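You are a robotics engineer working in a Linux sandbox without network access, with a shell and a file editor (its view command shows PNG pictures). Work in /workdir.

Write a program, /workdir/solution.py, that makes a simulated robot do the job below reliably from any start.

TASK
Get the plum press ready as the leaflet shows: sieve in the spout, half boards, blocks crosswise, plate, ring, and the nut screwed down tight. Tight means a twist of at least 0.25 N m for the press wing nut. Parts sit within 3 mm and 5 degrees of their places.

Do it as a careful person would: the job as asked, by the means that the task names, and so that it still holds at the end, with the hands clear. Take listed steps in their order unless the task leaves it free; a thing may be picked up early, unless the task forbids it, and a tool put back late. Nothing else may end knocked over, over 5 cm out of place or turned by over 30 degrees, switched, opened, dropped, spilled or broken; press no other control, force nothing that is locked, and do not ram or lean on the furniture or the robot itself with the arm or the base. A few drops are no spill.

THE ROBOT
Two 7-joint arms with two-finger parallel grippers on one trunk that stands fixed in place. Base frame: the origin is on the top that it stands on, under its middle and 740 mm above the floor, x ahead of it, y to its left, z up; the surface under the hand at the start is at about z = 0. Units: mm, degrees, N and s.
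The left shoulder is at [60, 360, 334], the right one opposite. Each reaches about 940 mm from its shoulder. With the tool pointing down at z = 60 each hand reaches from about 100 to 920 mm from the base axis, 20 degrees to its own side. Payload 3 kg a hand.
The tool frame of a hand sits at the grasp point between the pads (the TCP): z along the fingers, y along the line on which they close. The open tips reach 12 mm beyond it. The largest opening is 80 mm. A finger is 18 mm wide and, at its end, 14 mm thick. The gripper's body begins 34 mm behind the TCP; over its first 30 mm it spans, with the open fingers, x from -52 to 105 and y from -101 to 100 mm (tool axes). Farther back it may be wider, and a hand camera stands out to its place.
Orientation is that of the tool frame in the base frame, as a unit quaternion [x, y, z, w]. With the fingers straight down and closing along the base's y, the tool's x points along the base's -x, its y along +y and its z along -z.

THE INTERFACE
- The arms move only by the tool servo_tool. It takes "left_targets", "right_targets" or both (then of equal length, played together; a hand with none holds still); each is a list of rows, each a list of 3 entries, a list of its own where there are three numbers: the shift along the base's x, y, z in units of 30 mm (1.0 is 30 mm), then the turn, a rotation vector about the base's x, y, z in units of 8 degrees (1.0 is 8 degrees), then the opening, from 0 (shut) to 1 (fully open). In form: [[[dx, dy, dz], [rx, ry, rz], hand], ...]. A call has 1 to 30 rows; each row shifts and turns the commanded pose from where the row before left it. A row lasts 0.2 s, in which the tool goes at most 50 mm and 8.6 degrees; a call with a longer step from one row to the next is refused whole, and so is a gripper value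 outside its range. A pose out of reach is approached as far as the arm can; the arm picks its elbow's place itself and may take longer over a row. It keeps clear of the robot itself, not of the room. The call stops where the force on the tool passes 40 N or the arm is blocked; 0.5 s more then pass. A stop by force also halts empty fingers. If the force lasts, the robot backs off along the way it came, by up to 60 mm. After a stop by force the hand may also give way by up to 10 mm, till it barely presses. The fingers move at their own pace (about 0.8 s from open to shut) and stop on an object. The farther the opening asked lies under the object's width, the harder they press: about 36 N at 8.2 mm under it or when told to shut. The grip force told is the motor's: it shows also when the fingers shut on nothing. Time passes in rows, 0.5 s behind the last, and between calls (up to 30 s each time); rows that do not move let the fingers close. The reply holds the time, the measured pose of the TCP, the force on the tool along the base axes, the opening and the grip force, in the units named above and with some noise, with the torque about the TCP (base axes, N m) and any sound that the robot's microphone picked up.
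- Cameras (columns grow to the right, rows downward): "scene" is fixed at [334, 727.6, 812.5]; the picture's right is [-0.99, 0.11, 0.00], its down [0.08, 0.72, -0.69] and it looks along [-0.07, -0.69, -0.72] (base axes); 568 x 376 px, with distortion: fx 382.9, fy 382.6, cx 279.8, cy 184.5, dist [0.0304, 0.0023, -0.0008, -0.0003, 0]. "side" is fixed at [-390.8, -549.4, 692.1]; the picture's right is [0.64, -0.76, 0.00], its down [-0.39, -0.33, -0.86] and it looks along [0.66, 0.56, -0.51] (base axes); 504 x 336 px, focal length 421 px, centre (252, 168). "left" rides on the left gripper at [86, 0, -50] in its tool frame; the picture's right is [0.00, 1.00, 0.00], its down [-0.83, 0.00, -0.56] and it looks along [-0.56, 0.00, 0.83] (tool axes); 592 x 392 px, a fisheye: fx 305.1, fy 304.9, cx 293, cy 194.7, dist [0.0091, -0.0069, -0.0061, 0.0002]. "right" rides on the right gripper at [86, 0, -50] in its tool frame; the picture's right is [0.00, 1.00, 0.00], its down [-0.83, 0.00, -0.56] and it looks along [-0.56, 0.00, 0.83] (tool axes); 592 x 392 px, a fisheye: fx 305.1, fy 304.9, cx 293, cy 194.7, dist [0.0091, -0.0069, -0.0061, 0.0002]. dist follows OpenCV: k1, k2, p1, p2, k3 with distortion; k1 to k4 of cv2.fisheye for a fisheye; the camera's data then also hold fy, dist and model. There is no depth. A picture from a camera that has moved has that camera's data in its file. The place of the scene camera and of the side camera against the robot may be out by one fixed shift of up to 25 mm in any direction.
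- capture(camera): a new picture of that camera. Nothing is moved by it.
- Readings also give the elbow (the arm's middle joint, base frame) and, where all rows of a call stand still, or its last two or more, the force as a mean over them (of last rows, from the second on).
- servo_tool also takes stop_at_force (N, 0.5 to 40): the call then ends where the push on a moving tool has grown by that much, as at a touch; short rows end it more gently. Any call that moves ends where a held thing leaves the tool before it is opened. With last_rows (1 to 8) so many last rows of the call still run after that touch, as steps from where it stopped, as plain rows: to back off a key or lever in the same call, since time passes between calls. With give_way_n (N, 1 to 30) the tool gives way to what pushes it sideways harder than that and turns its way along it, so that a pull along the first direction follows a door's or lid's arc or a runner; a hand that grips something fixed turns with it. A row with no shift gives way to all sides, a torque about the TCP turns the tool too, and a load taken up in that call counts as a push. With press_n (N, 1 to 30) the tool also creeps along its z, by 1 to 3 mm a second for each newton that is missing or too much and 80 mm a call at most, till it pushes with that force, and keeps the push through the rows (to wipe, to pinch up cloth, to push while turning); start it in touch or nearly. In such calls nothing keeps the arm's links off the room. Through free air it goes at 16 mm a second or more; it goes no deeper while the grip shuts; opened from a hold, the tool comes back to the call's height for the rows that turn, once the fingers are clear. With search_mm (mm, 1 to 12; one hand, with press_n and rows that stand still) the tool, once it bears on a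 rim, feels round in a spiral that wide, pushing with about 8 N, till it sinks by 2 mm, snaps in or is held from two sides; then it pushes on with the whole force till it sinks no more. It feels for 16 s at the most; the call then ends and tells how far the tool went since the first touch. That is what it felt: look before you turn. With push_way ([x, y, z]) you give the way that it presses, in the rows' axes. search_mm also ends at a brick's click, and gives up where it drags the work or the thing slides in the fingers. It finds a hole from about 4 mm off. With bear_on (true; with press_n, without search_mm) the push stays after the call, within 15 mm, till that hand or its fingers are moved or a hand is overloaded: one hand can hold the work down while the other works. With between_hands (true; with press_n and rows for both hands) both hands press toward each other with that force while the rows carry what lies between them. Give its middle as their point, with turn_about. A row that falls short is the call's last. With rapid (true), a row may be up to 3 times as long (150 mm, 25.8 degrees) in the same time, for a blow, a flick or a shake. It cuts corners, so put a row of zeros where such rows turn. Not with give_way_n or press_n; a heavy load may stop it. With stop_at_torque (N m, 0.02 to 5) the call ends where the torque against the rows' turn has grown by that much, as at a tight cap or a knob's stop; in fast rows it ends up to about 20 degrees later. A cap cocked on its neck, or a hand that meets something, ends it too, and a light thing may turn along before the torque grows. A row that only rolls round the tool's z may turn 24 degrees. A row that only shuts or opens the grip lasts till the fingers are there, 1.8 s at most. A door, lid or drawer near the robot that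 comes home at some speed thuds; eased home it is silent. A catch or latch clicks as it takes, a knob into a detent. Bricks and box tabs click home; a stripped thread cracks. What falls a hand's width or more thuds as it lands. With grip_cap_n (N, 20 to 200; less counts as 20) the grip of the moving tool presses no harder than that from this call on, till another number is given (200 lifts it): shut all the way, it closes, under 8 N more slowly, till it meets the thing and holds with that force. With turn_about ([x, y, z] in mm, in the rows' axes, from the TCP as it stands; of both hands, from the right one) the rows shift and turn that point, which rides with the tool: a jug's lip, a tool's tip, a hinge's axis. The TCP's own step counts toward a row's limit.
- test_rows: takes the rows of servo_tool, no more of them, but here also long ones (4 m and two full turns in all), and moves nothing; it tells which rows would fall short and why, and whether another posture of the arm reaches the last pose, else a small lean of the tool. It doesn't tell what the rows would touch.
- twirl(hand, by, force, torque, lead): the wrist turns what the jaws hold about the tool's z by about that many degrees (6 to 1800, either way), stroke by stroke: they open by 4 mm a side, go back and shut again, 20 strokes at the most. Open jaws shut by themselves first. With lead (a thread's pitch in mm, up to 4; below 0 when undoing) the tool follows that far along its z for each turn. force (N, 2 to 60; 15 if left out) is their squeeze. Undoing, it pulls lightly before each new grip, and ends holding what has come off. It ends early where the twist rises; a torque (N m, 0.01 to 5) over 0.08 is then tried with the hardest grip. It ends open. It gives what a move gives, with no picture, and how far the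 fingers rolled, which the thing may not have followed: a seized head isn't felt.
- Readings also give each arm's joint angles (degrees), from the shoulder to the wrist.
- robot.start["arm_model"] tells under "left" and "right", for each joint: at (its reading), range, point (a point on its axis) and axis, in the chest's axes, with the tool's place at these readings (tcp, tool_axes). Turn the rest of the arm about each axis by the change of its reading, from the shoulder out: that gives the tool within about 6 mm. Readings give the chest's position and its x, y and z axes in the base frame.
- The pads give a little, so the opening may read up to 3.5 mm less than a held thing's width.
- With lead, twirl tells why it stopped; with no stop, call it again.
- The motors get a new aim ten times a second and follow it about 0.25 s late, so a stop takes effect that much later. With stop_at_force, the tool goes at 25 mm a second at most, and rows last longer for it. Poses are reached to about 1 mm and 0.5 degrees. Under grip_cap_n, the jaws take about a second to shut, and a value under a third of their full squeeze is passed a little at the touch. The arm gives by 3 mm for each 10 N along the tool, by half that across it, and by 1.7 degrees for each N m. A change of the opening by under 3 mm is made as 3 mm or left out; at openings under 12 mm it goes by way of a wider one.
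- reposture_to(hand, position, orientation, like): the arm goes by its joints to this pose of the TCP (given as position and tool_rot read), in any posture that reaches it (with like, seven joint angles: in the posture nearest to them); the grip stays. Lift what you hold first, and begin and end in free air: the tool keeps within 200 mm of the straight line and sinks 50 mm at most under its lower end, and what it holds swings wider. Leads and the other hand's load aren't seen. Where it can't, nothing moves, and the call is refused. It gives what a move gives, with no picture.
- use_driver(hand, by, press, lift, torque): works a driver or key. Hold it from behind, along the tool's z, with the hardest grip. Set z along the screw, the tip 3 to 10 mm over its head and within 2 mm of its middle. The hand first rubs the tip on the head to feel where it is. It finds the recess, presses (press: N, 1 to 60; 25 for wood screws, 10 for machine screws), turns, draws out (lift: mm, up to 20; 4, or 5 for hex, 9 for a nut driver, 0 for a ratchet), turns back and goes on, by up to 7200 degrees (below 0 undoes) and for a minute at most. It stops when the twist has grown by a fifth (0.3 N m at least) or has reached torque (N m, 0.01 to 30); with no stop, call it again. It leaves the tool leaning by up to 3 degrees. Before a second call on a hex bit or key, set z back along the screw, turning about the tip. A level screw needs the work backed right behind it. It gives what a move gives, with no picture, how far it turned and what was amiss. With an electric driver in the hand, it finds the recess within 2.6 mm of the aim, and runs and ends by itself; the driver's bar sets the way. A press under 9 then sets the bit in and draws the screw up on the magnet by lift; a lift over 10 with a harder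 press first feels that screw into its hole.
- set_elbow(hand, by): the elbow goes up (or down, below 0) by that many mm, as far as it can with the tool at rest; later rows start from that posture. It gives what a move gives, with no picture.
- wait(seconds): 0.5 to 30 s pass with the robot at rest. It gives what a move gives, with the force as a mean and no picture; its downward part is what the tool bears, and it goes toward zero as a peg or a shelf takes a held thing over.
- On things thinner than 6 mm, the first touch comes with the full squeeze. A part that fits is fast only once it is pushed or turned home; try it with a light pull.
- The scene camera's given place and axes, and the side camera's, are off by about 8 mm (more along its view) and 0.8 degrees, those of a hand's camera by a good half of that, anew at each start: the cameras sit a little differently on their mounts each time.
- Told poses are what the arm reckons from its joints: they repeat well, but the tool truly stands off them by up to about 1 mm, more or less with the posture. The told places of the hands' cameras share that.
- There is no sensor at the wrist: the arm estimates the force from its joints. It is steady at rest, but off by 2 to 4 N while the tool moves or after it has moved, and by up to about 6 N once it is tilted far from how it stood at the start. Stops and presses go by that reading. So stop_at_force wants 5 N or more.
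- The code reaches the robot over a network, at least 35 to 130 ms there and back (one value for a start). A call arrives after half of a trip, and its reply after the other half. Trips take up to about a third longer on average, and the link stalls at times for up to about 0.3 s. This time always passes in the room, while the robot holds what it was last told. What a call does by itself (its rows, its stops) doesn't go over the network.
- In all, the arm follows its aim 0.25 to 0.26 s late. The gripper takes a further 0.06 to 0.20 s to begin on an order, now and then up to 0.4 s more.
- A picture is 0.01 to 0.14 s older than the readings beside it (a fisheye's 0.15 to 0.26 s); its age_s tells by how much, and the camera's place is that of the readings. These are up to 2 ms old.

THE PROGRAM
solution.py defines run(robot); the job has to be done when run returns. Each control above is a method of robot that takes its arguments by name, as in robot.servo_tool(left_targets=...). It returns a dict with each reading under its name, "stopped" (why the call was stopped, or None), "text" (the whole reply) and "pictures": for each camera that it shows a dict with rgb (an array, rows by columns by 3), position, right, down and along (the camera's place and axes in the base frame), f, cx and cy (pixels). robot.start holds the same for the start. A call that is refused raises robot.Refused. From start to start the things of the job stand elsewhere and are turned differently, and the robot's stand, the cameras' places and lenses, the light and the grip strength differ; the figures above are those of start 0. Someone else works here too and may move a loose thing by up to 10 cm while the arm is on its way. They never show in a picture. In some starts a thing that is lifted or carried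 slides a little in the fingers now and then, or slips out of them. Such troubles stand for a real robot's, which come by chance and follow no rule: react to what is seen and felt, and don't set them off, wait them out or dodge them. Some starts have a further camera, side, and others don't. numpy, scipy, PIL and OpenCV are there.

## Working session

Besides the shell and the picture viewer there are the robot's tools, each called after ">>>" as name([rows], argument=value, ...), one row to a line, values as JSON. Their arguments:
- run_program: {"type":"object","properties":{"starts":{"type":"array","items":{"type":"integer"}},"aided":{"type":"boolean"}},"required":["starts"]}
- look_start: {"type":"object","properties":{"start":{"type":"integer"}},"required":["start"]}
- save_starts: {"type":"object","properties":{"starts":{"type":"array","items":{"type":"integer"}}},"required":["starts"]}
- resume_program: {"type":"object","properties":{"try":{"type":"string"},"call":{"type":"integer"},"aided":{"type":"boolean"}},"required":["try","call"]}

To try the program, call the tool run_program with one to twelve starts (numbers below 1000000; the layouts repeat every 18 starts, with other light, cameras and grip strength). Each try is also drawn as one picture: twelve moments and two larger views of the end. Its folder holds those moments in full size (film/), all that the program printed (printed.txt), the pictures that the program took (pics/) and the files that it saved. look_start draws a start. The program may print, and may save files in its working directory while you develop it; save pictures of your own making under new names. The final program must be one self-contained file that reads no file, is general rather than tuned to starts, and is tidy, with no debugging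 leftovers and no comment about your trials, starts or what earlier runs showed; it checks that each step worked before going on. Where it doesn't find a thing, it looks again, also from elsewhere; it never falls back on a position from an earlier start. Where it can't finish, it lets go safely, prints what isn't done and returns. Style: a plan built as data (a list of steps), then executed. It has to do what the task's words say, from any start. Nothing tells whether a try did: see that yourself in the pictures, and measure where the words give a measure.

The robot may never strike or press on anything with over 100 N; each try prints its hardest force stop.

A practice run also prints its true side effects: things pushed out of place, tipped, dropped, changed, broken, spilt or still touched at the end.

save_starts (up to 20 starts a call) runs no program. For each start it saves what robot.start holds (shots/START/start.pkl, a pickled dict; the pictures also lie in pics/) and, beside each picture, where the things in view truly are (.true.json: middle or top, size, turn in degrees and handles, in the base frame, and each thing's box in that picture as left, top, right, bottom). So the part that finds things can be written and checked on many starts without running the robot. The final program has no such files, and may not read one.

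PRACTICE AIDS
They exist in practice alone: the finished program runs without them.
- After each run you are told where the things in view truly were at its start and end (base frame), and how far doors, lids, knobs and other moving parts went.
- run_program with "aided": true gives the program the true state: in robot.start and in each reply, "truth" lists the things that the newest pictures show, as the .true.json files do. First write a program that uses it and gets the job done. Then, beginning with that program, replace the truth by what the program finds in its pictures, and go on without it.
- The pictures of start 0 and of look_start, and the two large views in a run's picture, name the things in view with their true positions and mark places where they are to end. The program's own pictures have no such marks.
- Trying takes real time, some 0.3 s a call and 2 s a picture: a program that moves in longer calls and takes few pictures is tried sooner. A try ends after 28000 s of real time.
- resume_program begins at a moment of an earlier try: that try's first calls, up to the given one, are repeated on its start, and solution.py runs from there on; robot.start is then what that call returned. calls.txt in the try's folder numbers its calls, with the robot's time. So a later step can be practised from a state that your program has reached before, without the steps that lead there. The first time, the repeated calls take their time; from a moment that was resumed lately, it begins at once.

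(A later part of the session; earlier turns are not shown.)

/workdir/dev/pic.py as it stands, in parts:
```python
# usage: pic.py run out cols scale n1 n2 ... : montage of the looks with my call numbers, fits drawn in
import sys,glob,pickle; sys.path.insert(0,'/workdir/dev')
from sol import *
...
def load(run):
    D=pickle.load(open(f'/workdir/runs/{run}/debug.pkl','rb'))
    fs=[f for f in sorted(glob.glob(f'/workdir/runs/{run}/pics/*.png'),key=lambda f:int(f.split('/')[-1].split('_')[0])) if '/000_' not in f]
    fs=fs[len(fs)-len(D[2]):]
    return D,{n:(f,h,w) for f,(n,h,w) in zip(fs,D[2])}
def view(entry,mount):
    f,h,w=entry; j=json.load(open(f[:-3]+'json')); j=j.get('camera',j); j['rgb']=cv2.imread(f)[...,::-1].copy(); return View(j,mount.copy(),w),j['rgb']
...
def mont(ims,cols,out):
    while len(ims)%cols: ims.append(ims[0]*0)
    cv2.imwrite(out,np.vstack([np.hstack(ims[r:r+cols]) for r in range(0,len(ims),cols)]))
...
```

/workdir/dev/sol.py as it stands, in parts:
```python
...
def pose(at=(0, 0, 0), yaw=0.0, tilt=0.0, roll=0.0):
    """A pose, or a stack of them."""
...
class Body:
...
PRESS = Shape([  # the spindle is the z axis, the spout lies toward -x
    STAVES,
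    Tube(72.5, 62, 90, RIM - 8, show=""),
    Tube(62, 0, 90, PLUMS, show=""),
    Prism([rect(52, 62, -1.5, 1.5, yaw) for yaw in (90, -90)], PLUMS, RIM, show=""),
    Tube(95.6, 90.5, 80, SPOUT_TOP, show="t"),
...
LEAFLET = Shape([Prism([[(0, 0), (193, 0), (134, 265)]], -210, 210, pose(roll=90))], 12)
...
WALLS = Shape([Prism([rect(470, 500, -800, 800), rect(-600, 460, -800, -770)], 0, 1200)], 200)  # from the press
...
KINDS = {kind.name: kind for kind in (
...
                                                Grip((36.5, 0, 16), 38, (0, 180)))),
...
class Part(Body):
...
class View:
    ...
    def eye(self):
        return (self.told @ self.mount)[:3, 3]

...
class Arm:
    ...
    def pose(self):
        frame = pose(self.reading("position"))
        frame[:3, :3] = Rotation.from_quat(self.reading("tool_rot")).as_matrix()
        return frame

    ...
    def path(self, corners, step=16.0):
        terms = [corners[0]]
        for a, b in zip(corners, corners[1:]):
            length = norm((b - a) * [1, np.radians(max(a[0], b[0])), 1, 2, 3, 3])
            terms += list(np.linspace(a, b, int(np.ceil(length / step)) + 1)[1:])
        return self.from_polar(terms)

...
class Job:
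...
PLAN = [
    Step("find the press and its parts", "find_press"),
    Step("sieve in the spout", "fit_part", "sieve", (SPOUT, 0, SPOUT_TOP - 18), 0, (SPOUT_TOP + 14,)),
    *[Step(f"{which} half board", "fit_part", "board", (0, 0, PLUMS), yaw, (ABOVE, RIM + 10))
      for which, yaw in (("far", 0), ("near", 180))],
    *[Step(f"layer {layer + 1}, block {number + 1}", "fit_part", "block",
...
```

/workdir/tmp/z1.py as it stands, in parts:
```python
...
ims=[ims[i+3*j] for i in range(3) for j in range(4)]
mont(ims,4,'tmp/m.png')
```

```bash
cd /workdir; python - <<'E'
import pickle,glob,numpy as np
np.set_printoptions(precision=0,suppress=True)
for f in sorted(glob.glob('runs/020*/drops.pkl')):
    o=[]
    for i,d in enumerate(pickle.load(open(f,'rb'))):
        l=d['lost'][:3,3]
        o.append(f"{i}:{d['kind']} h{l[2]:.0f} "+'/'.join(f"d{np.hypot(*(np.array(e['centre'])-l)[:2]):.0f} z{e['centre'][2]:.0f} t{e['tilt']:.0f}" for e in d['new'])+('' if d['pics'] else ' NOPIC'))
    print(f.split('/')[1][4:],' | '.join(o))
E
grep -h "SETBACK" runs/020*/debug.txt | sed 's/.*SETBACK//' | sort | uniq -c
```

```text
start0 0:block h296 d15 z225 t4 | 1:block h79 d31 z12 t90 | 2:plate h318 d49 z11 t0 | 3:ring h178 d2 z5 t0 | 4:nut h321 d44 z12 t0 | 5:nut h321 d44 z12 t0
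start1 0:block h294 d3 z206 t9 | 1:block h232 d9 z11 t0 | 2:block h274 d39 z11 t180 | 3:plate h294 d45 z14 t4 | 4:plate h294 d45 z14 t4 | 5:ring h295 d80 z5 t0 | 6:nut h322 d30 z12 t0 | 7:nut h322 d30 z12 t0
start11 0:block h300 d161 z12 t90/d320 z11 t0 | 1:block h300 d161 z12 t90/d320 z11 t0 | 2:block h317 d51 z11 t0/d7 z11 t180 | 3:plate h307 d16 z11 t0 | 4:ring h325 d86 z5 t0 | 5:nut h294 d61 z12 t0
start15 0:ring h295 d40 z225 t174 | 1:nut h173 d43 z12 t180
start16 0:block h294 d130 z11 t0 | 1:block h294 d130 z11 t0 | 2:block h135 d0 z11 t0 | 3:block h154 d34 z12 t90 | 4:plate h306 d63 z11 t0 | 5:ring h266 d27 z5 t0 | 6:nut h294 d351 z12 t180 | 7:nut h294 d351 z12 t180
start17 0:block h295 d251 z11 t0/d297 z11 t180 | 1:block h295 d251 z11 t0/d297 z11 t180 | 2:block h297 d24 z11 t0 | 3:plate h316 d68 z11 t0 | 4:ring h295 d82 z5 t180 | 5:ring h295 d82 z5 t180 | 6:nut h321 d65 z12 t180
start2 0:ring h295 d122 z5 t180 | 1:ring h295 d122 z5 t180 | 2:nut h234 d67 z12 t180
start3 0:block h294 d236 z12 t90 | 1:block h294 d236 z12 t90 | 2:block h146 d2 z11 t0 | 3:block h225 d17 z11 t0 | 4:block h319 d88 z11 t0 | 5:block h116 d53 z11 t0 | 6:plate h316 d8 z11 t0 | 7:ring h294 d45 z5 t0 | 8:nut h321 d33 z12 t0
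start4 0:plate h317 d61 z11 t0 | 1:ring h295 d45 z101 t54 | 2:nut h295 d95 z12 t0
start7 0:block h295 d177 z11 t0/d8 z198 t85 | 1:block h295 d177 z11 t0/d8 z198 t85 | 2:block h233 d130 z12 t90 | 3:block h233 d130 z12 t90 | 4:block h317 d29 z12 t90 | 5:block h295 d13 z11 t0 | 6:plate h315 d66 z14 t5 | 7:plate h315 d66 z14 t5 | 8:ring h294 d56 z5 t0
     13  Setback('no block is to be seen')
      3  Setback('no nut is to be seen')
      8  Setback('no plate is within reach')
     10  Setback('the block had to be drawn into the open')
      2  Setback('the block has shifted')
      6  Setback('the block has to be taken another way')
      2  Setback('the block is not to be seen in the hand')
      9  Setback('the block is not where it was')
      2  Setback('the block lies 4.1 mm and 0.9 degrees off')
      2  Setback('the block lies 5.4 mm and 3.8 degrees off')
      2  Setback('the block lies 6.1 mm and 0.7 degrees off')
     11  Setback('the block slipped out of the hand')
      1  Setback('the block was not caught')
      2  Setback('the board had to be drawn into the open')
      4  Setback('the board has to be taken another way')
      8  Setback('the board is not where it was')
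      4  Setback('the board slipped out of the hand')
      2  Setback('the plate lies 3.3 mm and 1.9 degrees off')
      2  Setback('the plate lies 3.4 mm and 0.9 degrees off')
      2  Setback('the sieve slipped out of the hand')
     44  _Quit()
```

```bash
cd /workdir && grep -l "no plate is within" runs/020*/debug.txt; grep -B6 "no plate is within" runs/020_start*/debug.txt | grep -v SETBACK | cut -c1-170 | head -12; cat > dev/drops.py <<'E'
# loader for the drop data set
import sys,time; sys.path.insert(0,'/workdir/dev')
from pic import *
import sol
np.set_printoptions(precision=1,suppress=True,linewidth=200)
def job_of(s,k=0):
    class R: start=pickle.load(open(f'/workdir/shots/{k}/start.pkl','rb'))
    job=Job(R); part=lambda e: e and Part(KINDS[e[0]].shape,e[1],KINDS[e[0]])
    job.press=Body(PRESS,s['press']); job.leaflet=Body(LEAFLET,s['leaflet']); job.fixed.append(Body(WALLS,pose(s['press'][:3,3])))
    job.loose=[part(e) for e in s['loose']]; job.done={[x for x in PLAN if x.title==t][0]:part(e) for t,e in s['done']}
    for a,m in zip(job.arms,s['mounts']): a.mount[:]=m
    job.active=[a for a in job.arms if a.name==s['active']][0]
    return job
def sample(run,i):
    d=pickle.load(open(f'/workdir/runs/{run}/drops.pkl','rb'))[i]; D,P=load(run); job=job_of(d['state'])
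    vs=[view(P[n],d['state']['mounts'][P[n][1]=='right']) for n in d['pics']]
    return d,job,[v[0] for v in vs],[v[1] for v in vs]
def everything(prefix='020'):
    for f in sorted(glob.glob(f'/workdir/runs/{prefix}*/drops.pkl')):
        for i in range(len(pickle.load(open(f,'rb')))): yield f.split('/')[-2],i
E
cat > tmp/t21.py <<'E'
import sys; sys.path.insert(0,'/workdir/dev')
from drops import *
ims=[]
for r,i in (('0',0),('1',0),('1',3),('15',0),('4',1),('7',0),('7',6),('11',1),('16',7)):
    d,job,vs,rgb=sample('020_start'+r,i); im=rgb[0][...,::-1].copy(); cv2.putText(im,f'{r}:{i} {d["kind"]} z{vs[0].eye[2]:.0f}',(3,14),0,.5,(0,255,255),1); ims.append(im)
mont(ims,3,'tmp/m.png')
E
python tmp/t21.py
```

```text
runs/020_start15/debug.txt
runs/020_start2/debug.txt
runs/020_start15/debug.txt-[421 625]    fit plate  0.35 moved [-0.   3.1 -0.6  0.8 -0.1 -0. ] at [300.7   3.3 232.4]  pic 421
runs/020_start15/debug.txt-[421 625]    fit press  0.76 moved [ 0.5 -0.3 -0.2  0.   0.  -0.1] at [300.3  -0.   -0.2]  pic 421
runs/020_start15/debug.txt-[421 625]   ERROR plate [3.4 0.9] [ 0.4  3.3 -1.4]
runs/020_start15/debug.txt-[421 625] STEP plate
runs/020_start15/debug.txt-[421 625] STEP plate
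--
runs/020_start2/debug.txt-[367 580]    fit plate  0.68 moved [ 0.4 -1.2 -1.7 -1.5  1.  -0. ] at [301.7  -0.3 231.6]  pic 367
runs/020_start2/debug.txt-[367 580]    fit press  0.87 moved [0.9 1.5 0.4 0.  0.  0.1] at [300.8   1.4   0.4]  pic 367
runs/020_start2/debug.txt-[367 580]   ERROR plate [3.3 1.9] [ 1.  -1.7 -2.8]
runs/020_start2/debug.txt-[367 580] STEP plate
runs/020_start2/debug.txt-[367 580] STEP plateTraceback (most recent call last):
  File "/workdir/tmp/t21.py", line 6, in <module>
    mont(ims,3,'tmp/m.png')
    ~~~~^^^^^^^^^^^^^^^^^^^
  File "/workdir/dev/pic.py", line 17, in mont
    cv2.imwrite(out,np.vstack([np.hstack(ims[r:r+cols]) for r in range(0,len(ims),cols)]))
                               ~~~~~~~~~^^^^^^^^^^^^^^^
    return _nx.concatenate(arrs, 1, dtype=dtype, casting=casting)
           ~~~~~~~~~~~~~~~^^^^^^^^^^^^^^^^^^^^^^^^^^^^^^^^^^^^^^^
ValueError: all the input array dimensions except for the concatenation axis must match exactly, but along dimension 0, the array at index 0 has size 392 and the array at index 2 has size 376
```

View /workdir/tmp/m.png

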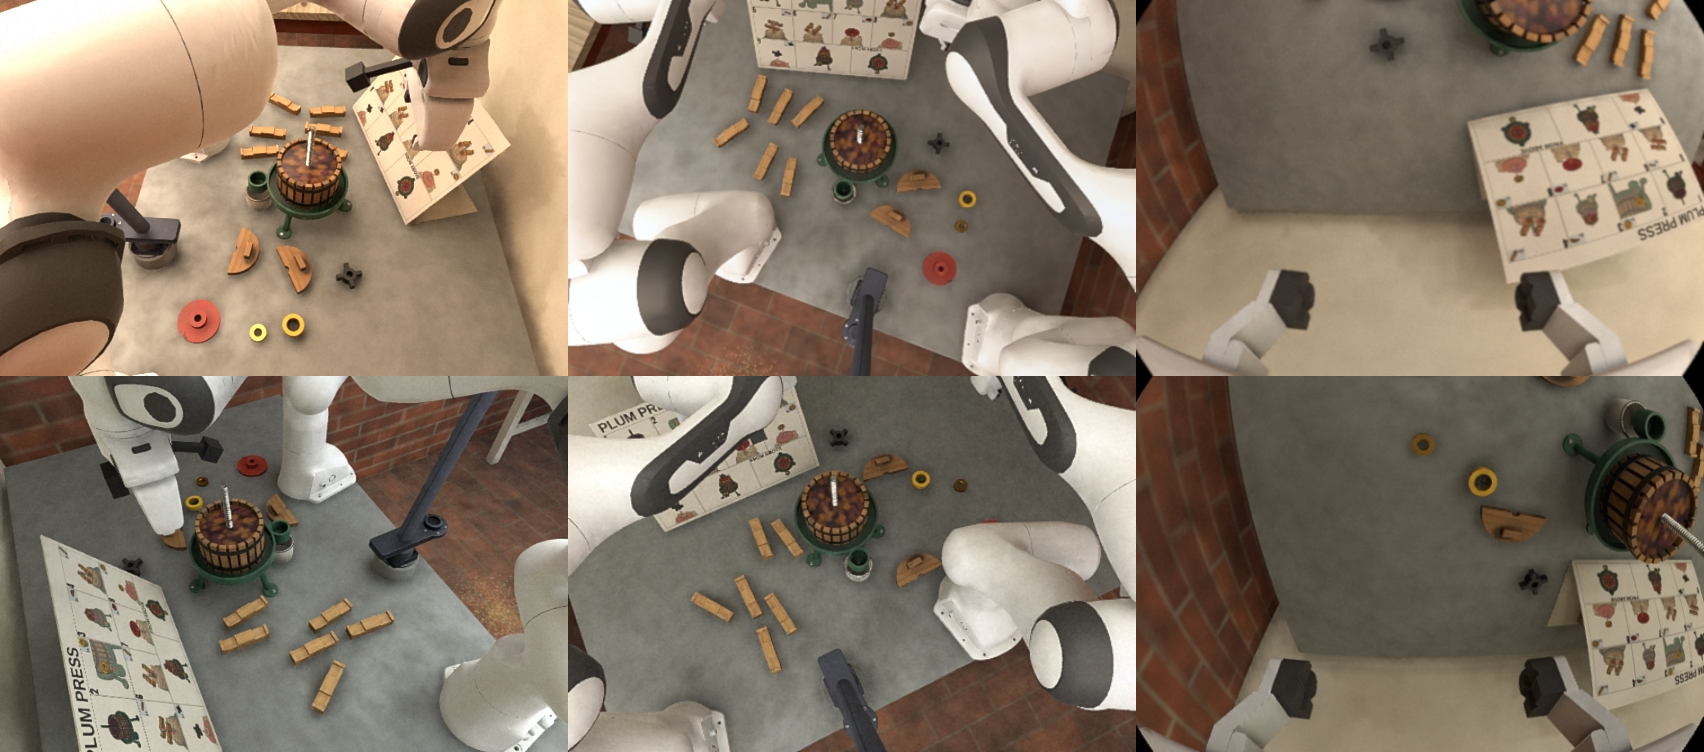

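```bash
cd /workdir && wc -l src/* && cat src/a_geometry.py src/b_shapes.py
```

```text
  219 src/a_geometry.py
  111 src/b_shapes.py
  242 src/c_vision.py
  259 src/d_motion.py
  505 src/e_task.py
 1336 total
"""Gets the plum press ready: sieve, half boards, crossed blocks, plate, ring and a tight nut.

Everything is found with the hand cameras, by fitting the edges of solid models to the pictures.
The same models keep the hands clear of things.  Units: mm, degrees, N.  Poses are 4x4 matrices.
"""
from collections import Counter
from dataclasses import dataclass
from functools import lru_cache
from itertools import islice, product

import cv2
import numpy as np
from scipy.spatial.transform import Rotation

# ---------------------------------------------------------------- geometry


def pose(at=(0, 0, 0), yaw=0.0, tilt=0.0, roll=0.0):
    """A pose, or a stack of them."""
    angles = np.stack(np.broadcast_arrays(yaw, tilt, roll), -1)
    frame = np.zeros((*np.broadcast_shapes(angles.shape[:-1], np.shape(at)[:-1]), 4, 4))
    frame[..., :3, :3] = Rotation.from_euler("ZYX", angles, degrees=True).as_matrix()
    frame[..., :3, 3], frame[..., 3, 3] = at, 1
    return frame


def twist(six):
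    """The pose given by a shift and a rotation vector."""
    frame = np.eye(4)
    frame[:3, :3] = Rotation.from_rotvec(six[3:], degrees=True).as_matrix()
    frame[:3, 3] = six[:3]
    return frame


def between(a, b):
    """Shift and rotation vector, in the base's axes, that lead from pose a to pose b."""
    turn = Rotation.from_matrix(b[:3, :3] @ a[:3, :3].T).as_rotvec(degrees=True)
    return b[:3, 3] - a[:3, 3], turn


def shifted(frame, x=0.0, y=0.0, z=0.0):
    return pose((x, y, z)) @ frame


def put(frame, points):
    return points @ frame[:3, :3].T + frame[:3, 3]


def norm(v):
    return np.linalg.norm(v, axis=-1)


def unit(v):
    return v / (norm(v)[..., None] + 1e-12)


def bearing(v):
    return np.degrees(np.arctan2(v[..., 1], v[..., 0]))


def wrap(angle, middle=0.0):
    return (angle - middle + 180) % 360 - 180 + middle


def arc(radius, start, end, count):
    a = np.radians(np.linspace(start, end, count))
    return radius * np.c_[np.cos(a), np.sin(a)]


def rect(x0, x1, y0, y1, yaw=0.0):
    return np.array([[x0, y0], [x1, y0], [x1, y1], [x0, y1]]) @ pose(yaw=yaw)[:2, :2].T


inv = np.linalg.inv
UP = np.array([0.0, 0.0, 1.0])
FAR = 60.0  # gaps wider than this are all alike


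class Prism:
    """Closed outlines drawn out along z.  `show` names the edges that can be seen:
    t(op), b(ottom), u(pright)."""

    def __init__(self, loops, bottom, top, frame=None, show="tbu"):
        self.loops = [np.array(loop, float) for loop in loops]
        self.bottom, self.top, self.show = bottom, top, show
        self.frame = np.eye(4) if frame is None else frame
        self.back = inv(self.frame)
        self.corners = np.vstack(self.loops)
        self.sides = np.vstack([np.roll(loop, -1, 0) - loop for loop in self.loops])
        self.low = np.r_[self.corners.min(0), bottom]
        self.high = np.r_[self.corners.max(0), top]

    def crossings(self, start, way):
        """For rays in the plane: how far along each side is met, and whether it is met."""
        wx, wy = self.corners[:, 0] - start[:, :1], self.corners[:, 1] - start[:, 1:2]
        ex, ey = self.sides.T
        det = way[:, :1] * ey - way[:, 1:2] * ex + 1e-15
        on_side = (wx * way[:, 1:2] - wy * way[:, :1]) / det
        return (wx * ey - wy * ex) / det, (on_side >= 0) & (on_side < 1)

    def hides(self, points, eye):
        points = put(self.back, points)
        way = put(self.back, eye) - points + 1e-7
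        a, b = (self.low - points) / way, (self.high - points) / way
        enter = np.maximum(np.minimum(a, b).max(1) - 1e-6, 0)
        leave = np.minimum(np.maximum(a, b).min(1) + 1e-6, 1)
        hidden = leave > enter
        along, met = self.crossings(points[hidden], way[hidden])
        met &= along > enter[hidden, None]
        hidden[hidden] = (met.sum(1) % 2 == 1) | (met & (along < leave[hidden, None])).any(1)
        return hidden

    def flat_distance(self, xy):
        w = xy[:, None] - self.corners
        share = np.clip((w * self.sides).sum(2) / (self.sides ** 2).sum(1), 0, 1)
        along, met = self.crossings(xy, np.array([[0.8, 0.6001]]))
        inside = (met & (along > 0)).sum(1) % 2
        return norm(w - share[..., None] * self.sides).min(1) * (1 - 2 * inside)

    def distance(self, points, exact_within):
        """Signed distance; that of the bounding box where this is large anyway."""
        points = put(self.back, points)
        beyond = np.maximum(self.low - points, points - self.high)
        gap = norm(np.maximum(beyond, 0))
        near = gap < exact_within
        both = np.c_[self.flat_distance(points[near, :2]), beyond[near, 2]]
        gap[near] = norm(np.maximum(both, 0)) + np.minimum(both.max(1), 0)
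        return gap

    def edges(self, step):
        """Points on the edges: place, direction and the normals of the two faces."""
        def spread(length):
            count = max(1, round(length / step))
            return (np.arange(count) + 0.5) / count

        rows = []
        for loop in self.loops:
            sides = np.roll(loop, -1, 0) - loop
            way = np.c_[unit(sides), np.zeros(len(loop))]
            out = np.cross(way, UP)
            for i, corner in enumerate(loop):
                for mark, z, face in (("t", self.top, UP), ("b", self.bottom, -UP)):
                    if mark in self.show:
                        rows += [[[*(corner + s * sides[i]), z], way[i], out[i], face]
                                 for s in spread(norm(sides[i]))]
                if "u" in self.show and np.cross(way[i - 1], way[i])[2] > 0:
                    rows += [[[*corner, self.bottom + s * (self.top - self.bottom)], UP, out[i - 1], out[i]]
                             for s in spread(self.top - self.bottom)]
        rows = np.array(rows, float).reshape(-1, 4, 3) @ self.frame[:3, :3].T
        rows[:, 0] += self.frame[:3, 3]
        return rows


class Tube(Prism):
    def __init__(self, radius, bore, bottom, top, at=(0, 0), show="tbu"):
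        count = int(24 + 0.6 * radius)
        loops = [arc(radius, 0, 360, count)[:-1]] + [arc(bore, 360, 0, count)[:-1]] * (bore > 0)
        super().__init__(loops, bottom, top, pose((*at, 0)), show)
        self.radius, self.bore = radius, bore or -FAR

    def flat_distance(self, xy):
        return np.maximum(norm(xy) - self.radius, self.bore - norm(xy))


class Shape:
    """A solid made of prisms, with the points of its outer edges."""

    def __init__(self, prisms, step=3.0):
        self.prisms = prisms
        rows = np.vstack([prism.edges(step) for prism in prisms])
        rounded = (rows[:, 2] * rows[:, 3]).sum(1) > 0.9
        keep = np.ones(len(rows), bool)
        for a, b in ((1, 1), (1, -1), (-1, 1)):
            beside = rows[:, 0] + 0.3 * (a * rows[:, 2] + b * rows[:, 3])
            keep &= (self.distance(beside) > 0) | (rounded & (a != b))
        self.points, self.ways, self.face_a, self.face_b = rows[keep].transpose(1, 0, 2)
        self.rounded = rounded[keep]
        self.outline = np.c_[self.points, np.zeros(keep.sum())][::2]  # as balls of no size
        hull = np.vstack([put(p.frame, np.array(list(product(*zip(p.low, p.high))))) for p in prisms])
        self.low, self.high = hull.min(0), hull.max(0)
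        self.middle = (self.low + self.high) / 2

    def distance(self, points, exact_within=FAR):
        return np.min([prism.distance(points, exact_within) for prism in self.prisms], 0)

    def hides(self, points, eye):
        return np.any([prism.hides(points, eye) for prism in self.prisms], 0)

    def visible(self, eye):
        """Indices of the edge points that show from the eye."""
        to_eye = unit(eye - self.points)
        a, b = (to_eye * self.face_a).sum(1), (to_eye * self.face_b).sum(1)
        facing = np.where(self.rounded, a * b < 0, np.maximum(a, b) > 0)
        index = np.flatnonzero(facing & (np.abs((to_eye * self.ways).sum(1)) < 0.93))
        return index[~self.hides((self.points + 0.3 * (self.face_a + self.face_b))[index], eye)]


@dataclass(eq=False)
class Body:
    shape: Shape
    pose: np.ndarray

    @property
    def middle(self):
        return put(self.pose, self.shape.middle)

    def hides(self, points, eye):
        back = inv(self.pose)
        return self.shape.hides(put(back, points), put(back, eye))

    def distance(self, points, radius=0.0):
        """The gaps between balls of this radius and the body; the wider ones are told short."""
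        points = put(inv(self.pose), points)
        gap = norm(np.maximum(np.maximum(self.shape.low - points, points - self.shape.high), 0))
        near = gap < FAR + radius
        gap[near] = self.shape.distance(points[near], 30 + np.broadcast_to(radius, len(points))[near])
        return gap - radius


# ---------------------------------------------------------------- the things

SPOUT, SPOUT_TOP, RIM, PLUMS, SPINDLE_TOP = -116.8, 102.0, 174.3, 164.0, 280.6

STAVES = Prism([rect(62, 70.8, -7.15, 7.15, 90 + k * 360 / 22) for k in range(22)], 160, RIM, show="t")
PRESS = Shape([  # the spindle is the z axis, the spout lies toward -x
    STAVES,
    Tube(72.5, 62, 90, RIM - 8, show=""),
    Tube(62, 0, 90, PLUMS, show=""),
    Prism([rect(52, 62, -1.5, 1.5, yaw) for yaw in (90, -90)], PLUMS, RIM, show=""),
    Tube(95.6, 90.5, 80, SPOUT_TOP, show="t"),
    Tube(91, 0, 78, 90, show=""),
    Tube(24, 19.2, 65, SPOUT_TOP, (SPOUT, 0), "tu"),
    Tube(34, 0, 0, 52, (SPOUT, 0), ""),
    Tube(7, 0, PLUMS, SPINDLE_TOP - 3, show="tu"),
    Tube(4, 0, SPINDLE_TOP - 3, SPINDLE_TOP, show=""),
    *[Prism([[(78, 80), (78, 60), (98, 12), (98, 0), (129, 0), (129, 16), (116, 20), (96, 80)]],
            -15, 15, pose(yaw=yaw, roll=90), "") for yaw in (0, 120, -120)],
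])
LEAFLET = Shape([Prism([[(0, 0), (193, 0), (134, 265)]], -210, 210, pose(roll=90))], 12)
MAST = Shape([
    Tube(47, 0, 0, 115),
    Prism([rect(-80, 65, -30, 30)], 85, 115),
    Prism([rect(-20, 20, -20, 20)], 0, 800, pose((-10, 0, 100), tilt=-10)),
], 30)
WALLS = Shape([Prism([rect(470, 500, -800, 800), rect(-600, 460, -800, -770)], 0, 1200)], 200)  # from the press
ARM_FOOT = Shape([Tube(72, 0, 0, 420), Prism([rect(-150, 40, -98, 98)], 0, 20)], 30)

SIEVE = Shape([Tube(22, 14, 18, 29), Tube(15, 0, 0, 18, show="")], 2)
BOARD = Shape([
    Prism([np.vstack([arc(60, -87.1, 87.1, 40), arc(9, 70.5, -70.5, 7)])], 0, 14),
    Prism([rect(30, 43, -18, 18)], 14, 28),
])
BLOCK = Shape([Prism([[(-52, 0), (52, 0), (52, 22), (46, 22), (46, 17), (18, 17), (18, 22),
                       (-18, 22), (-18, 17), (-46, 17), (-46, 22), (-52, 22)]], -12, 12, pose(roll=90))])
PLATE = Shape([Tube(45, 8, 0, 7), Tube(18, 8, 7, 21)])
RING = Shape([Tube(17, 8.5, 0, 9)], 2)
NUT = Shape([Tube(15, 7.5, 0, 24), Prism([rect(13.5, 29, -4.75, 4.75, 90 * k) for k in range(4)], 8, 23)], 2)


@dataclass(frozen=True)
class Grip:
    """A way to take a part, in its frame: the jaws close across one of the `headings` at `spot`,
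    where the lowest corner of the fingers comes to lie, or `along` further toward the heading."""
    spot: tuple
    width: float
    headings: tuple = (0,)
    alongs: tuple = (0,)
    tilts: tuple = (0, 10, 20, 30, 38, 45, 52, -15, -30)


@dataclass(frozen=True)
class Kind:
    name: str
    shape: Shape
    colour: str
    count: int
    period: int  # the turn about its own z after which it looks the same; 0 if it is round
    sharp: float  # the share of its edges that a picture shows at the least
    grips: tuple


KINDS = {kind.name: kind for kind in (
    Kind("sieve", SIEVE, "warm", 1, 0, 0.8, (Grip((0, 0, 19.5), 44),)),
    Kind("board", BOARD, "warm", 2, 360, 0.72, (Grip((36.5, 0, 16), 14, (90, -90), (0, 4, 8, 13)),
                                                Grip((36.5, 0, 16), 38, (0, 180)))),
    Kind("block", BLOCK, "warm", 6, 180, 0.8, (Grip((0, 0, 8), 24, (0,), (0, 14, 22.5, 27, 35, 42)),)),
    Kind("plate", PLATE, "red", 1, 0, 0.72, (Grip((0, 0, 8.5), 36),)),
    Kind("ring", RING, "warm", 1, 0, 0.58, (Grip((0, 0, 1.5), 34, tilts=(0, 10, 20, 30, 40, -15)),)),
    Kind("nut", NUT, "dark", 1, 90, 0.58, (Grip((0, 0, 5), 58),)),
)}


@dataclass(eq=False)
class Part(Body):
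    kind: Kind
    fit: float = 0.0


# The gripper, in its tool frame.
DOWN = pose(tilt=180)
CAMERA = pose((86, 0, -50), yaw=90, roll=-34.24)


@lru_cache(maxsize=None)
def gripper(opening):
    w = opening / 2
    finger = [(w, 12), (w, -7), (w + 10, -22), (w + 10, -35), (w + 26, -35), (w + 26, -24), (w + 14, -6), (w + 14, 12)]
    return Shape([
        *[Prism([finger], -9, 9, pose(yaw=yaw, roll=90)) for yaw in (90, -90)],
        Prism([[(-19, -34), (-26, -100), (26, -100), (19, -34)]], -101, 101, pose(roll=90)),
    ], 4)


@lru_cache(maxsize=None)
def hand_balls(opening):
    """The hand with its camera and wrist as rows of x, y, z and radius."""
    def line(a, b, radius, count):
        return np.c_[np.linspace(a, b, count), np.full(count, radius)]

    fittings = Shape([Prism([rect(-52, -20, -18, 18)], -79, -44),
                      Prism([rect(-12.5, 12.5, -12.5, 12.5)], -29, -4, CAMERA)], 6)
    points = np.vstack([gripper(opening).points, fittings.points])
    return np.vstack([
        np.c_[points, np.zeros(len(points))],
        line((0, -82, -53), (0, 82, -53), 19, 15), line((0, -76, -80), (0, 76, -80), 25, 11),
        line((0, -70, -118), (0, 70, -118), 32, 8), line((0, 0, -150), (0, 0, -230), 48, 4),
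        line((-36, 0, -60), (-36, 0, -64), 16, 2), line((20, 0, -66), (95, 0, -64), 10, 9),
    ])
```

```bash
cd /workdir && cat src/c_vision.py
```

```text
# ---------------------------------------------------------------- vision

CELL = 2.5  # size of a cell of the top views in which things are searched for
AREA = np.array([-100.0, -800.0]), np.array([850.0, 800.0])


def ramp(value, low, high):
    return np.clip((value - low) / (high - low), 0, 1)


class View:
    """A fisheye picture from a hand.  `mount` is that hand's camera error, shared by its views."""

    def __init__(self, picture, mount, opening):
        axes = np.array([picture["right"], picture["down"], picture["along"]]).T
        self.told = pose(picture["position"])
        self.told[:3, :3] = Rotation.from_matrix(axes).as_matrix()
        self.mount = mount
        self.gripper = Body(gripper(round(opening)), self.told @ inv(CAMERA))
        self.focal = np.array([picture["f"], picture["fy"]])
        self.centre = np.array([picture["cx"], picture["cy"]])
        self.lens = np.r_[picture["dist"][::-1], 1]
        self.size = np.array(picture["rgb"].shape[1::-1])
        self.rgb = picture["rgb"].astype(np.float32) + 4
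        middle = self.rgb[20:260, 60:-60].reshape(-1, 3)
        pale = np.ptp(middle, axis=1) / middle.max(1)
        self.rgb /= np.median(middle[pale <= np.quantile(pale, 0.5)], 0)
        mix = np.array([[0.3, 0.35, 0.15], [0.7, 0, -0.7], [0.4, -0.8, 0.4]], np.float32)
        self.contrast = 110 * self.rgb @ mix.T
        self.colours = self.sort_colours()

    def sort_colours(self):
        rgb = cv2.GaussianBlur(self.rgb, (0, 0), 0.8)
        light = rgb.mean(2)
        r, g, b = np.moveaxis(rgb / (3 * light[..., None]), 2, 0)
        around = cv2.medianBlur(np.clip(100 * light, 1, 255).astype(np.uint8), 91) / 100
        red, warm, green = ramp(r - g, 0.13, 0.21), ramp(r - b, 0.04, 0.12), ramp(g - r, 0.025, 0.065)
        return {"red": red, "warm": warm * (1 - red), "green": green,
                "dark": ramp(light / around, 0.82, 0.62) * (1 - warm) * (1 - green),
                "white": ramp(light, 1.1, 1.4) * (1 - ramp(r - b, 0.1, 0.16))}

    @property
    def eye(self):
        return (self.told @ self.mount)[:3, 3]

    def project(self, points, nudge=np.eye(4)):
        p = put(inv(self.told @ self.mount @ nudge), points)
        radius = norm(p[..., :2]) + 1e-9
        angle = np.minimum(np.arctan2(radius, p[..., 2]), 1.3)
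        return p[..., :2] * (angle * np.polyval(self.lens, angle ** 2) / radius)[..., None] * self.focal + self.centre

    def inside(self, pixels):
        return ((pixels > 5) & (pixels < self.size - 6)).all(-1) & (norm(pixels - self.centre) < 305)

    def shows(self, points, hiders=()):
        clear = self.inside(self.project(points))
        for body in (self.gripper, *hiders):
            clear[clear] = ~body.hides(points[clear], self.eye)
        return clear

    def overlooks(self, point):
        return unit(self.eye - point)[2] > 0.72

    def sample(self, image, points):
        return cv2.remap(image.astype(np.float32), self.project(points).astype(np.float32), None, cv2.INTER_LINEAR)

    def top_view(self, colour, z, hiders):
        """+1 where the level z shows the colour, -1 where it shows another, 0 where it is unseen."""
        def level(cell):
            x, y = np.meshgrid(*[np.arange(a, b, cell) for a, b in zip(*AREA)], indexing="ij")
            return np.stack([x, y, np.full_like(x, z)], -1)

        coarse, fine = level(4 * CELL), level(CELL)
        seen = self.shows(coarse.reshape(-1, 3) + [1.5 * CELL, 1.5 * CELL, 0], hiders).reshape(coarse.shape[:2])
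        return (2 * self.sample(self.colours[colour], fine) - 1) * np.kron(seen, np.ones((4, 4), np.float32))

    def find_edges(self, body, sweep, reach, hiders):
        """Looks across each visible edge of the body for a strong edge in the picture: all together
        may lie `sweep` pixels off, each one `reach` more.  Gives the edge points, the pixels found,
        the edges' normals, how far each find strays from the others, and its strength."""
        shape = body.shape
        index = shape.visible(put(inv(body.pose), self.eye))
        outside = shape.points[index] + 0.3 * (shape.face_a[index] + shape.face_b[index])
        index = index[self.shows(put(body.pose, outside), hiders)]
        if len(index) < 10:
            return None
        points, rows = shape.points[index], np.arange(len(index))
        pixels = self.project(put(body.pose, points))
        along = unit(self.project(put(body.pose, points + 0.3 * shape.ways[index])) - pixels)
        across = along[:, ::-1] * [1, -1]

        steps = np.arange(-sweep - reach - 1.5, sweep + reach + 1.51, 0.5)
        line = pixels[:, None] + steps[:, None] * across[:, None]
        profile = np.mean([cv2.remap(self.contrast, (line + k * along[:, None]).astype(np.float32), None,
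                                     cv2.INTER_CUBIC, borderMode=cv2.BORDER_REPLICATE) for k in (-1, 0, 1)], 0)
        slope = norm(profile[:, 4:] + profile[:, 3:-1] - profile[:, 1:-3] - profile[:, :-4]) / 2
        steps = steps[2:-2]

        shifts = np.array(list(product(np.arange(-sweep, sweep + 1), repeat=2)))
        offsets = shifts[norm(shifts) <= sweep] @ across.T
        votes = np.sqrt(slope)[rows, np.round(2 * (offsets - steps[0])).astype(int)].sum(1)
        common = offsets[votes.argmax()]

        stray = steps[1:-1] - common[:, None]
        peak = (slope[:, 1:-1] >= slope[:, :-2]) & (slope[:, 1:-1] > slope[:, 2:]) & (np.abs(stray) <= reach)
        best = (peak * slope[:, 1:-1] / (1 + (stray / (0.6 * reach)) ** 2)).argmax(1)
        a, b, c = (slope[rows, best + k] for k in range(3))
        offset = steps[best + 1] + 0.25 * np.clip((a - c) / (a - 2 * b + c - 1e-6), -1, 1)
        return points, pixels + offset[:, None] * across, across, offset - common, b * peak.any(1)


def settle(views, body, slack, sweep, hiders=(), about=None, calibrate=False):
    """Moves the body till its edges lie on those in the pictures, and tells which share of them do.
    `slack` is the doubt in its six freedoms, taken in the frame `about`.  With `calibrate`
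    the mount of the views' camera is fitted too."""
    about = pose(body.middle) if about is None else about
    held = inv(about) @ body.pose
    doubt = np.r_[slack, np.multiply([5, 5, 5, 0.5, 0.5, 0.5], calibrate)] / 2
    free = np.flatnonzero(doubt)
    moved, probes = np.zeros(12), np.eye(12)[free] * 0.01
    for sweep, reach in ((sweep, 5), (sweep // 2, 4), (sweep // 3, 4), (0, 3), (0, 3), (0, 2), (0, 2)):
        matrix, vector = np.diag(doubt[free] ** -2), moved[free] / doubt[free] ** 2
        matched = []
        for view in views:
            edges = view.find_edges(body, sweep, reach, hiders)
            if edges is None:
                continue
            points, found, across, stray, strength = edges

            def misses(change):
                where = about @ twist((moved + change)[:6]) @ held
                return ((view.project(put(where, points), twist(change[6:])) - found) * across).sum(1)

            miss = misses(np.zeros(12))
            slopes = np.array([(misses(probe) - miss) / 0.01 for probe in probes])
            weight = ramp(strength, 4, 19) / (1 + (stray / (0.3 * reach)) ** 2)
            matrix, vector = matrix + (slopes * weight) @ slopes.T, vector + slopes @ (weight * miss)
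            matched += list((strength > 7) & (np.abs(miss) < 1))
        step = np.zeros(12)
        step[free] = -np.linalg.solve(matrix, vector)
        moved += step
        body.pose = about @ twist(moved[:6]) @ held
        views[0].mount[:] = views[0].mount @ twist(step[6:])
    return sum(matched) / max(len(matched), 30)


def best_of(views, body, guesses, slack, sweep, hiders=(), about=None, enough=1.0):
    """Settles the body from one guessed pose after another, and leaves it at the best."""
    best = (-1, body.pose)
    for guess in guesses:
        body.pose = guess
        best = max(best, (settle(views, body, slack, sweep, hiders, about), body.pose), key=lambda found: found[0])
        if best[0] > enough:
            break
    fit, body.pose = best
    return fit


def grid(half):
    axis = np.arange(-half, half + 0.1, CELL)
    return np.meshgrid(axis, axis, indexing="ij")


def stencil(inside, outside=None):
    """Weights that add up to 1 over a top view with the colour inside and without it outside."""
    if outside is None:
        gap = CELL * cv2.distanceTransform((~inside).astype(np.uint8), cv2.DIST_L2, 5)
        outside = (gap > 4) & (gap < 12)
    return (0.5 * inside / inside.sum() - 0.5 * outside / outside.sum()).astype(np.float32)


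def matches(layers, yaws, least, spacing):
    """The poses at which the stencils of the (top view, stencil) layers fit best, best first."""
    best, best_yaw = -1.0, 0.0
    for yaw in yaws:
        score = 0
        for top_view, weights in layers:
            middle = (len(weights) - 1) / 2
            turned = cv2.warpAffine(weights, cv2.getRotationMatrix2D((middle, middle), yaw, 1), weights.shape)
            score += cv2.filter2D(top_view, -1, turned, borderType=cv2.BORDER_CONSTANT) / len(layers)
        best, best_yaw = np.maximum(best, score), np.where(score > best, yaw, best_yaw)
    peaks = (best > least) & (best >= cv2.dilate(best, np.ones((int(spacing / CELL) | 1,) * 2)))
    cells = sorted(map(tuple, np.argwhere(peaks)), key=lambda cell: -best[cell])
    return [pose((*(AREA[0] + CELL * np.array(cell)), 0), best_yaw[cell]) for cell in cells]


def pooled(views, colour, z, hiders):
    layers = [view.top_view(colour, z, hiders) for view in views]
    return (np.sum(layers, 0) / np.maximum(np.count_nonzero(layers, axis=0), 1)).astype(np.float32)


def find_press(views, hiders):
    """Matches the ring of staves and the green tray with its spout."""
    x, y = grid(160)
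    staves = np.abs(np.hypot(x, y) - 64) < 7
    tray = (np.abs(np.hypot(x, y) - 89) < 7) | (np.hypot(x - SPOUT, y) < 24)
    layers = [(pooled(views, "warm", RIM, hiders), stencil(staves)),
              (pooled(views, "green", SPOUT_TOP, hiders), stencil(tray))]
    found = matches(layers, range(0, 360, 6), 0.17, 100)
    return Body(PRESS, found[0]) if found else None


def find_leaflet(views, hiders):
    """Matches the foot and the two ends of the leaflet's white, sloping face."""
    x, y = grid(250)
    foot = stencil((np.abs(x - 12) < 10) & (np.abs(y) < 210), (np.abs(x + 12) < 10) & (np.abs(y) < 210))
    layers = [(pooled(views, "white", 5, hiders), foot)] * 3
    for z in (30, 70, 120):
        level = np.abs(x - z / 2 - 5) < 10
        ends = stencil(level & (np.abs(np.abs(y) - 198) < 12), level & (np.abs(np.abs(y) - 224) < 12))
        layers.append((pooled(views, "white", z, hiders), ends))
    found = [Body(LEAFLET, place) for place in matches(layers, range(-60, 61, 3), 0.2, 40)[:6]]
    fits = [settle(views, body, [10, 10, 0, 0, 0, 4], 9, hiders) for body in found]
    return found[np.argmax(fits)] if found and max(fits) > 0.5 else None


def resting(kind, rest):
    """The pose of a part that lies on the table at the origin, turned by (tilt, roll)."""
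    turn = pose(tilt=rest[0], roll=rest[1])
    lowest = min(put(turn, kind.shape.points)[:, 2].min(), 0)
    return shifted(turn, *-put(turn, kind.shape.middle)[:2], -lowest)


@lru_cache(maxsize=None)
def footprint(kind, rest):
    x, y = grid(85)
    below = np.c_[x.ravel(), y.ravel(), np.full(x.size, -1)]
    return stencil(Body(kind.shape, resting(kind, rest)).hides(below, 1e4 * UP).reshape(x.shape))


def find_parts(view, kind, hiders, rest=(0, 0)):
    """Everything on the table, not too far aside of the camera, that is like this kind of part."""
    lying = resting(kind, rest)
    top_view = view.top_view(kind.colour, 1.3 * put(lying, kind.shape.middle)[2], hiders)
    places = matches([(top_view, footprint(kind, rest))], range(0, kind.period or 1, 10), 0.4, 20)
    parts = [Part(kind.shape, place @ lying, kind) for place in places if view.overlooks(place[:3, 3])]
    parts = parts[:kind.count + 4]
    for part in parts:
        part.fit = settle([view], part, [8, 8, 0, 0, 0, 15 * (kind.period > 0)], 6, hiders)
    return [part for part in parts if part.fit > 0.7]
```

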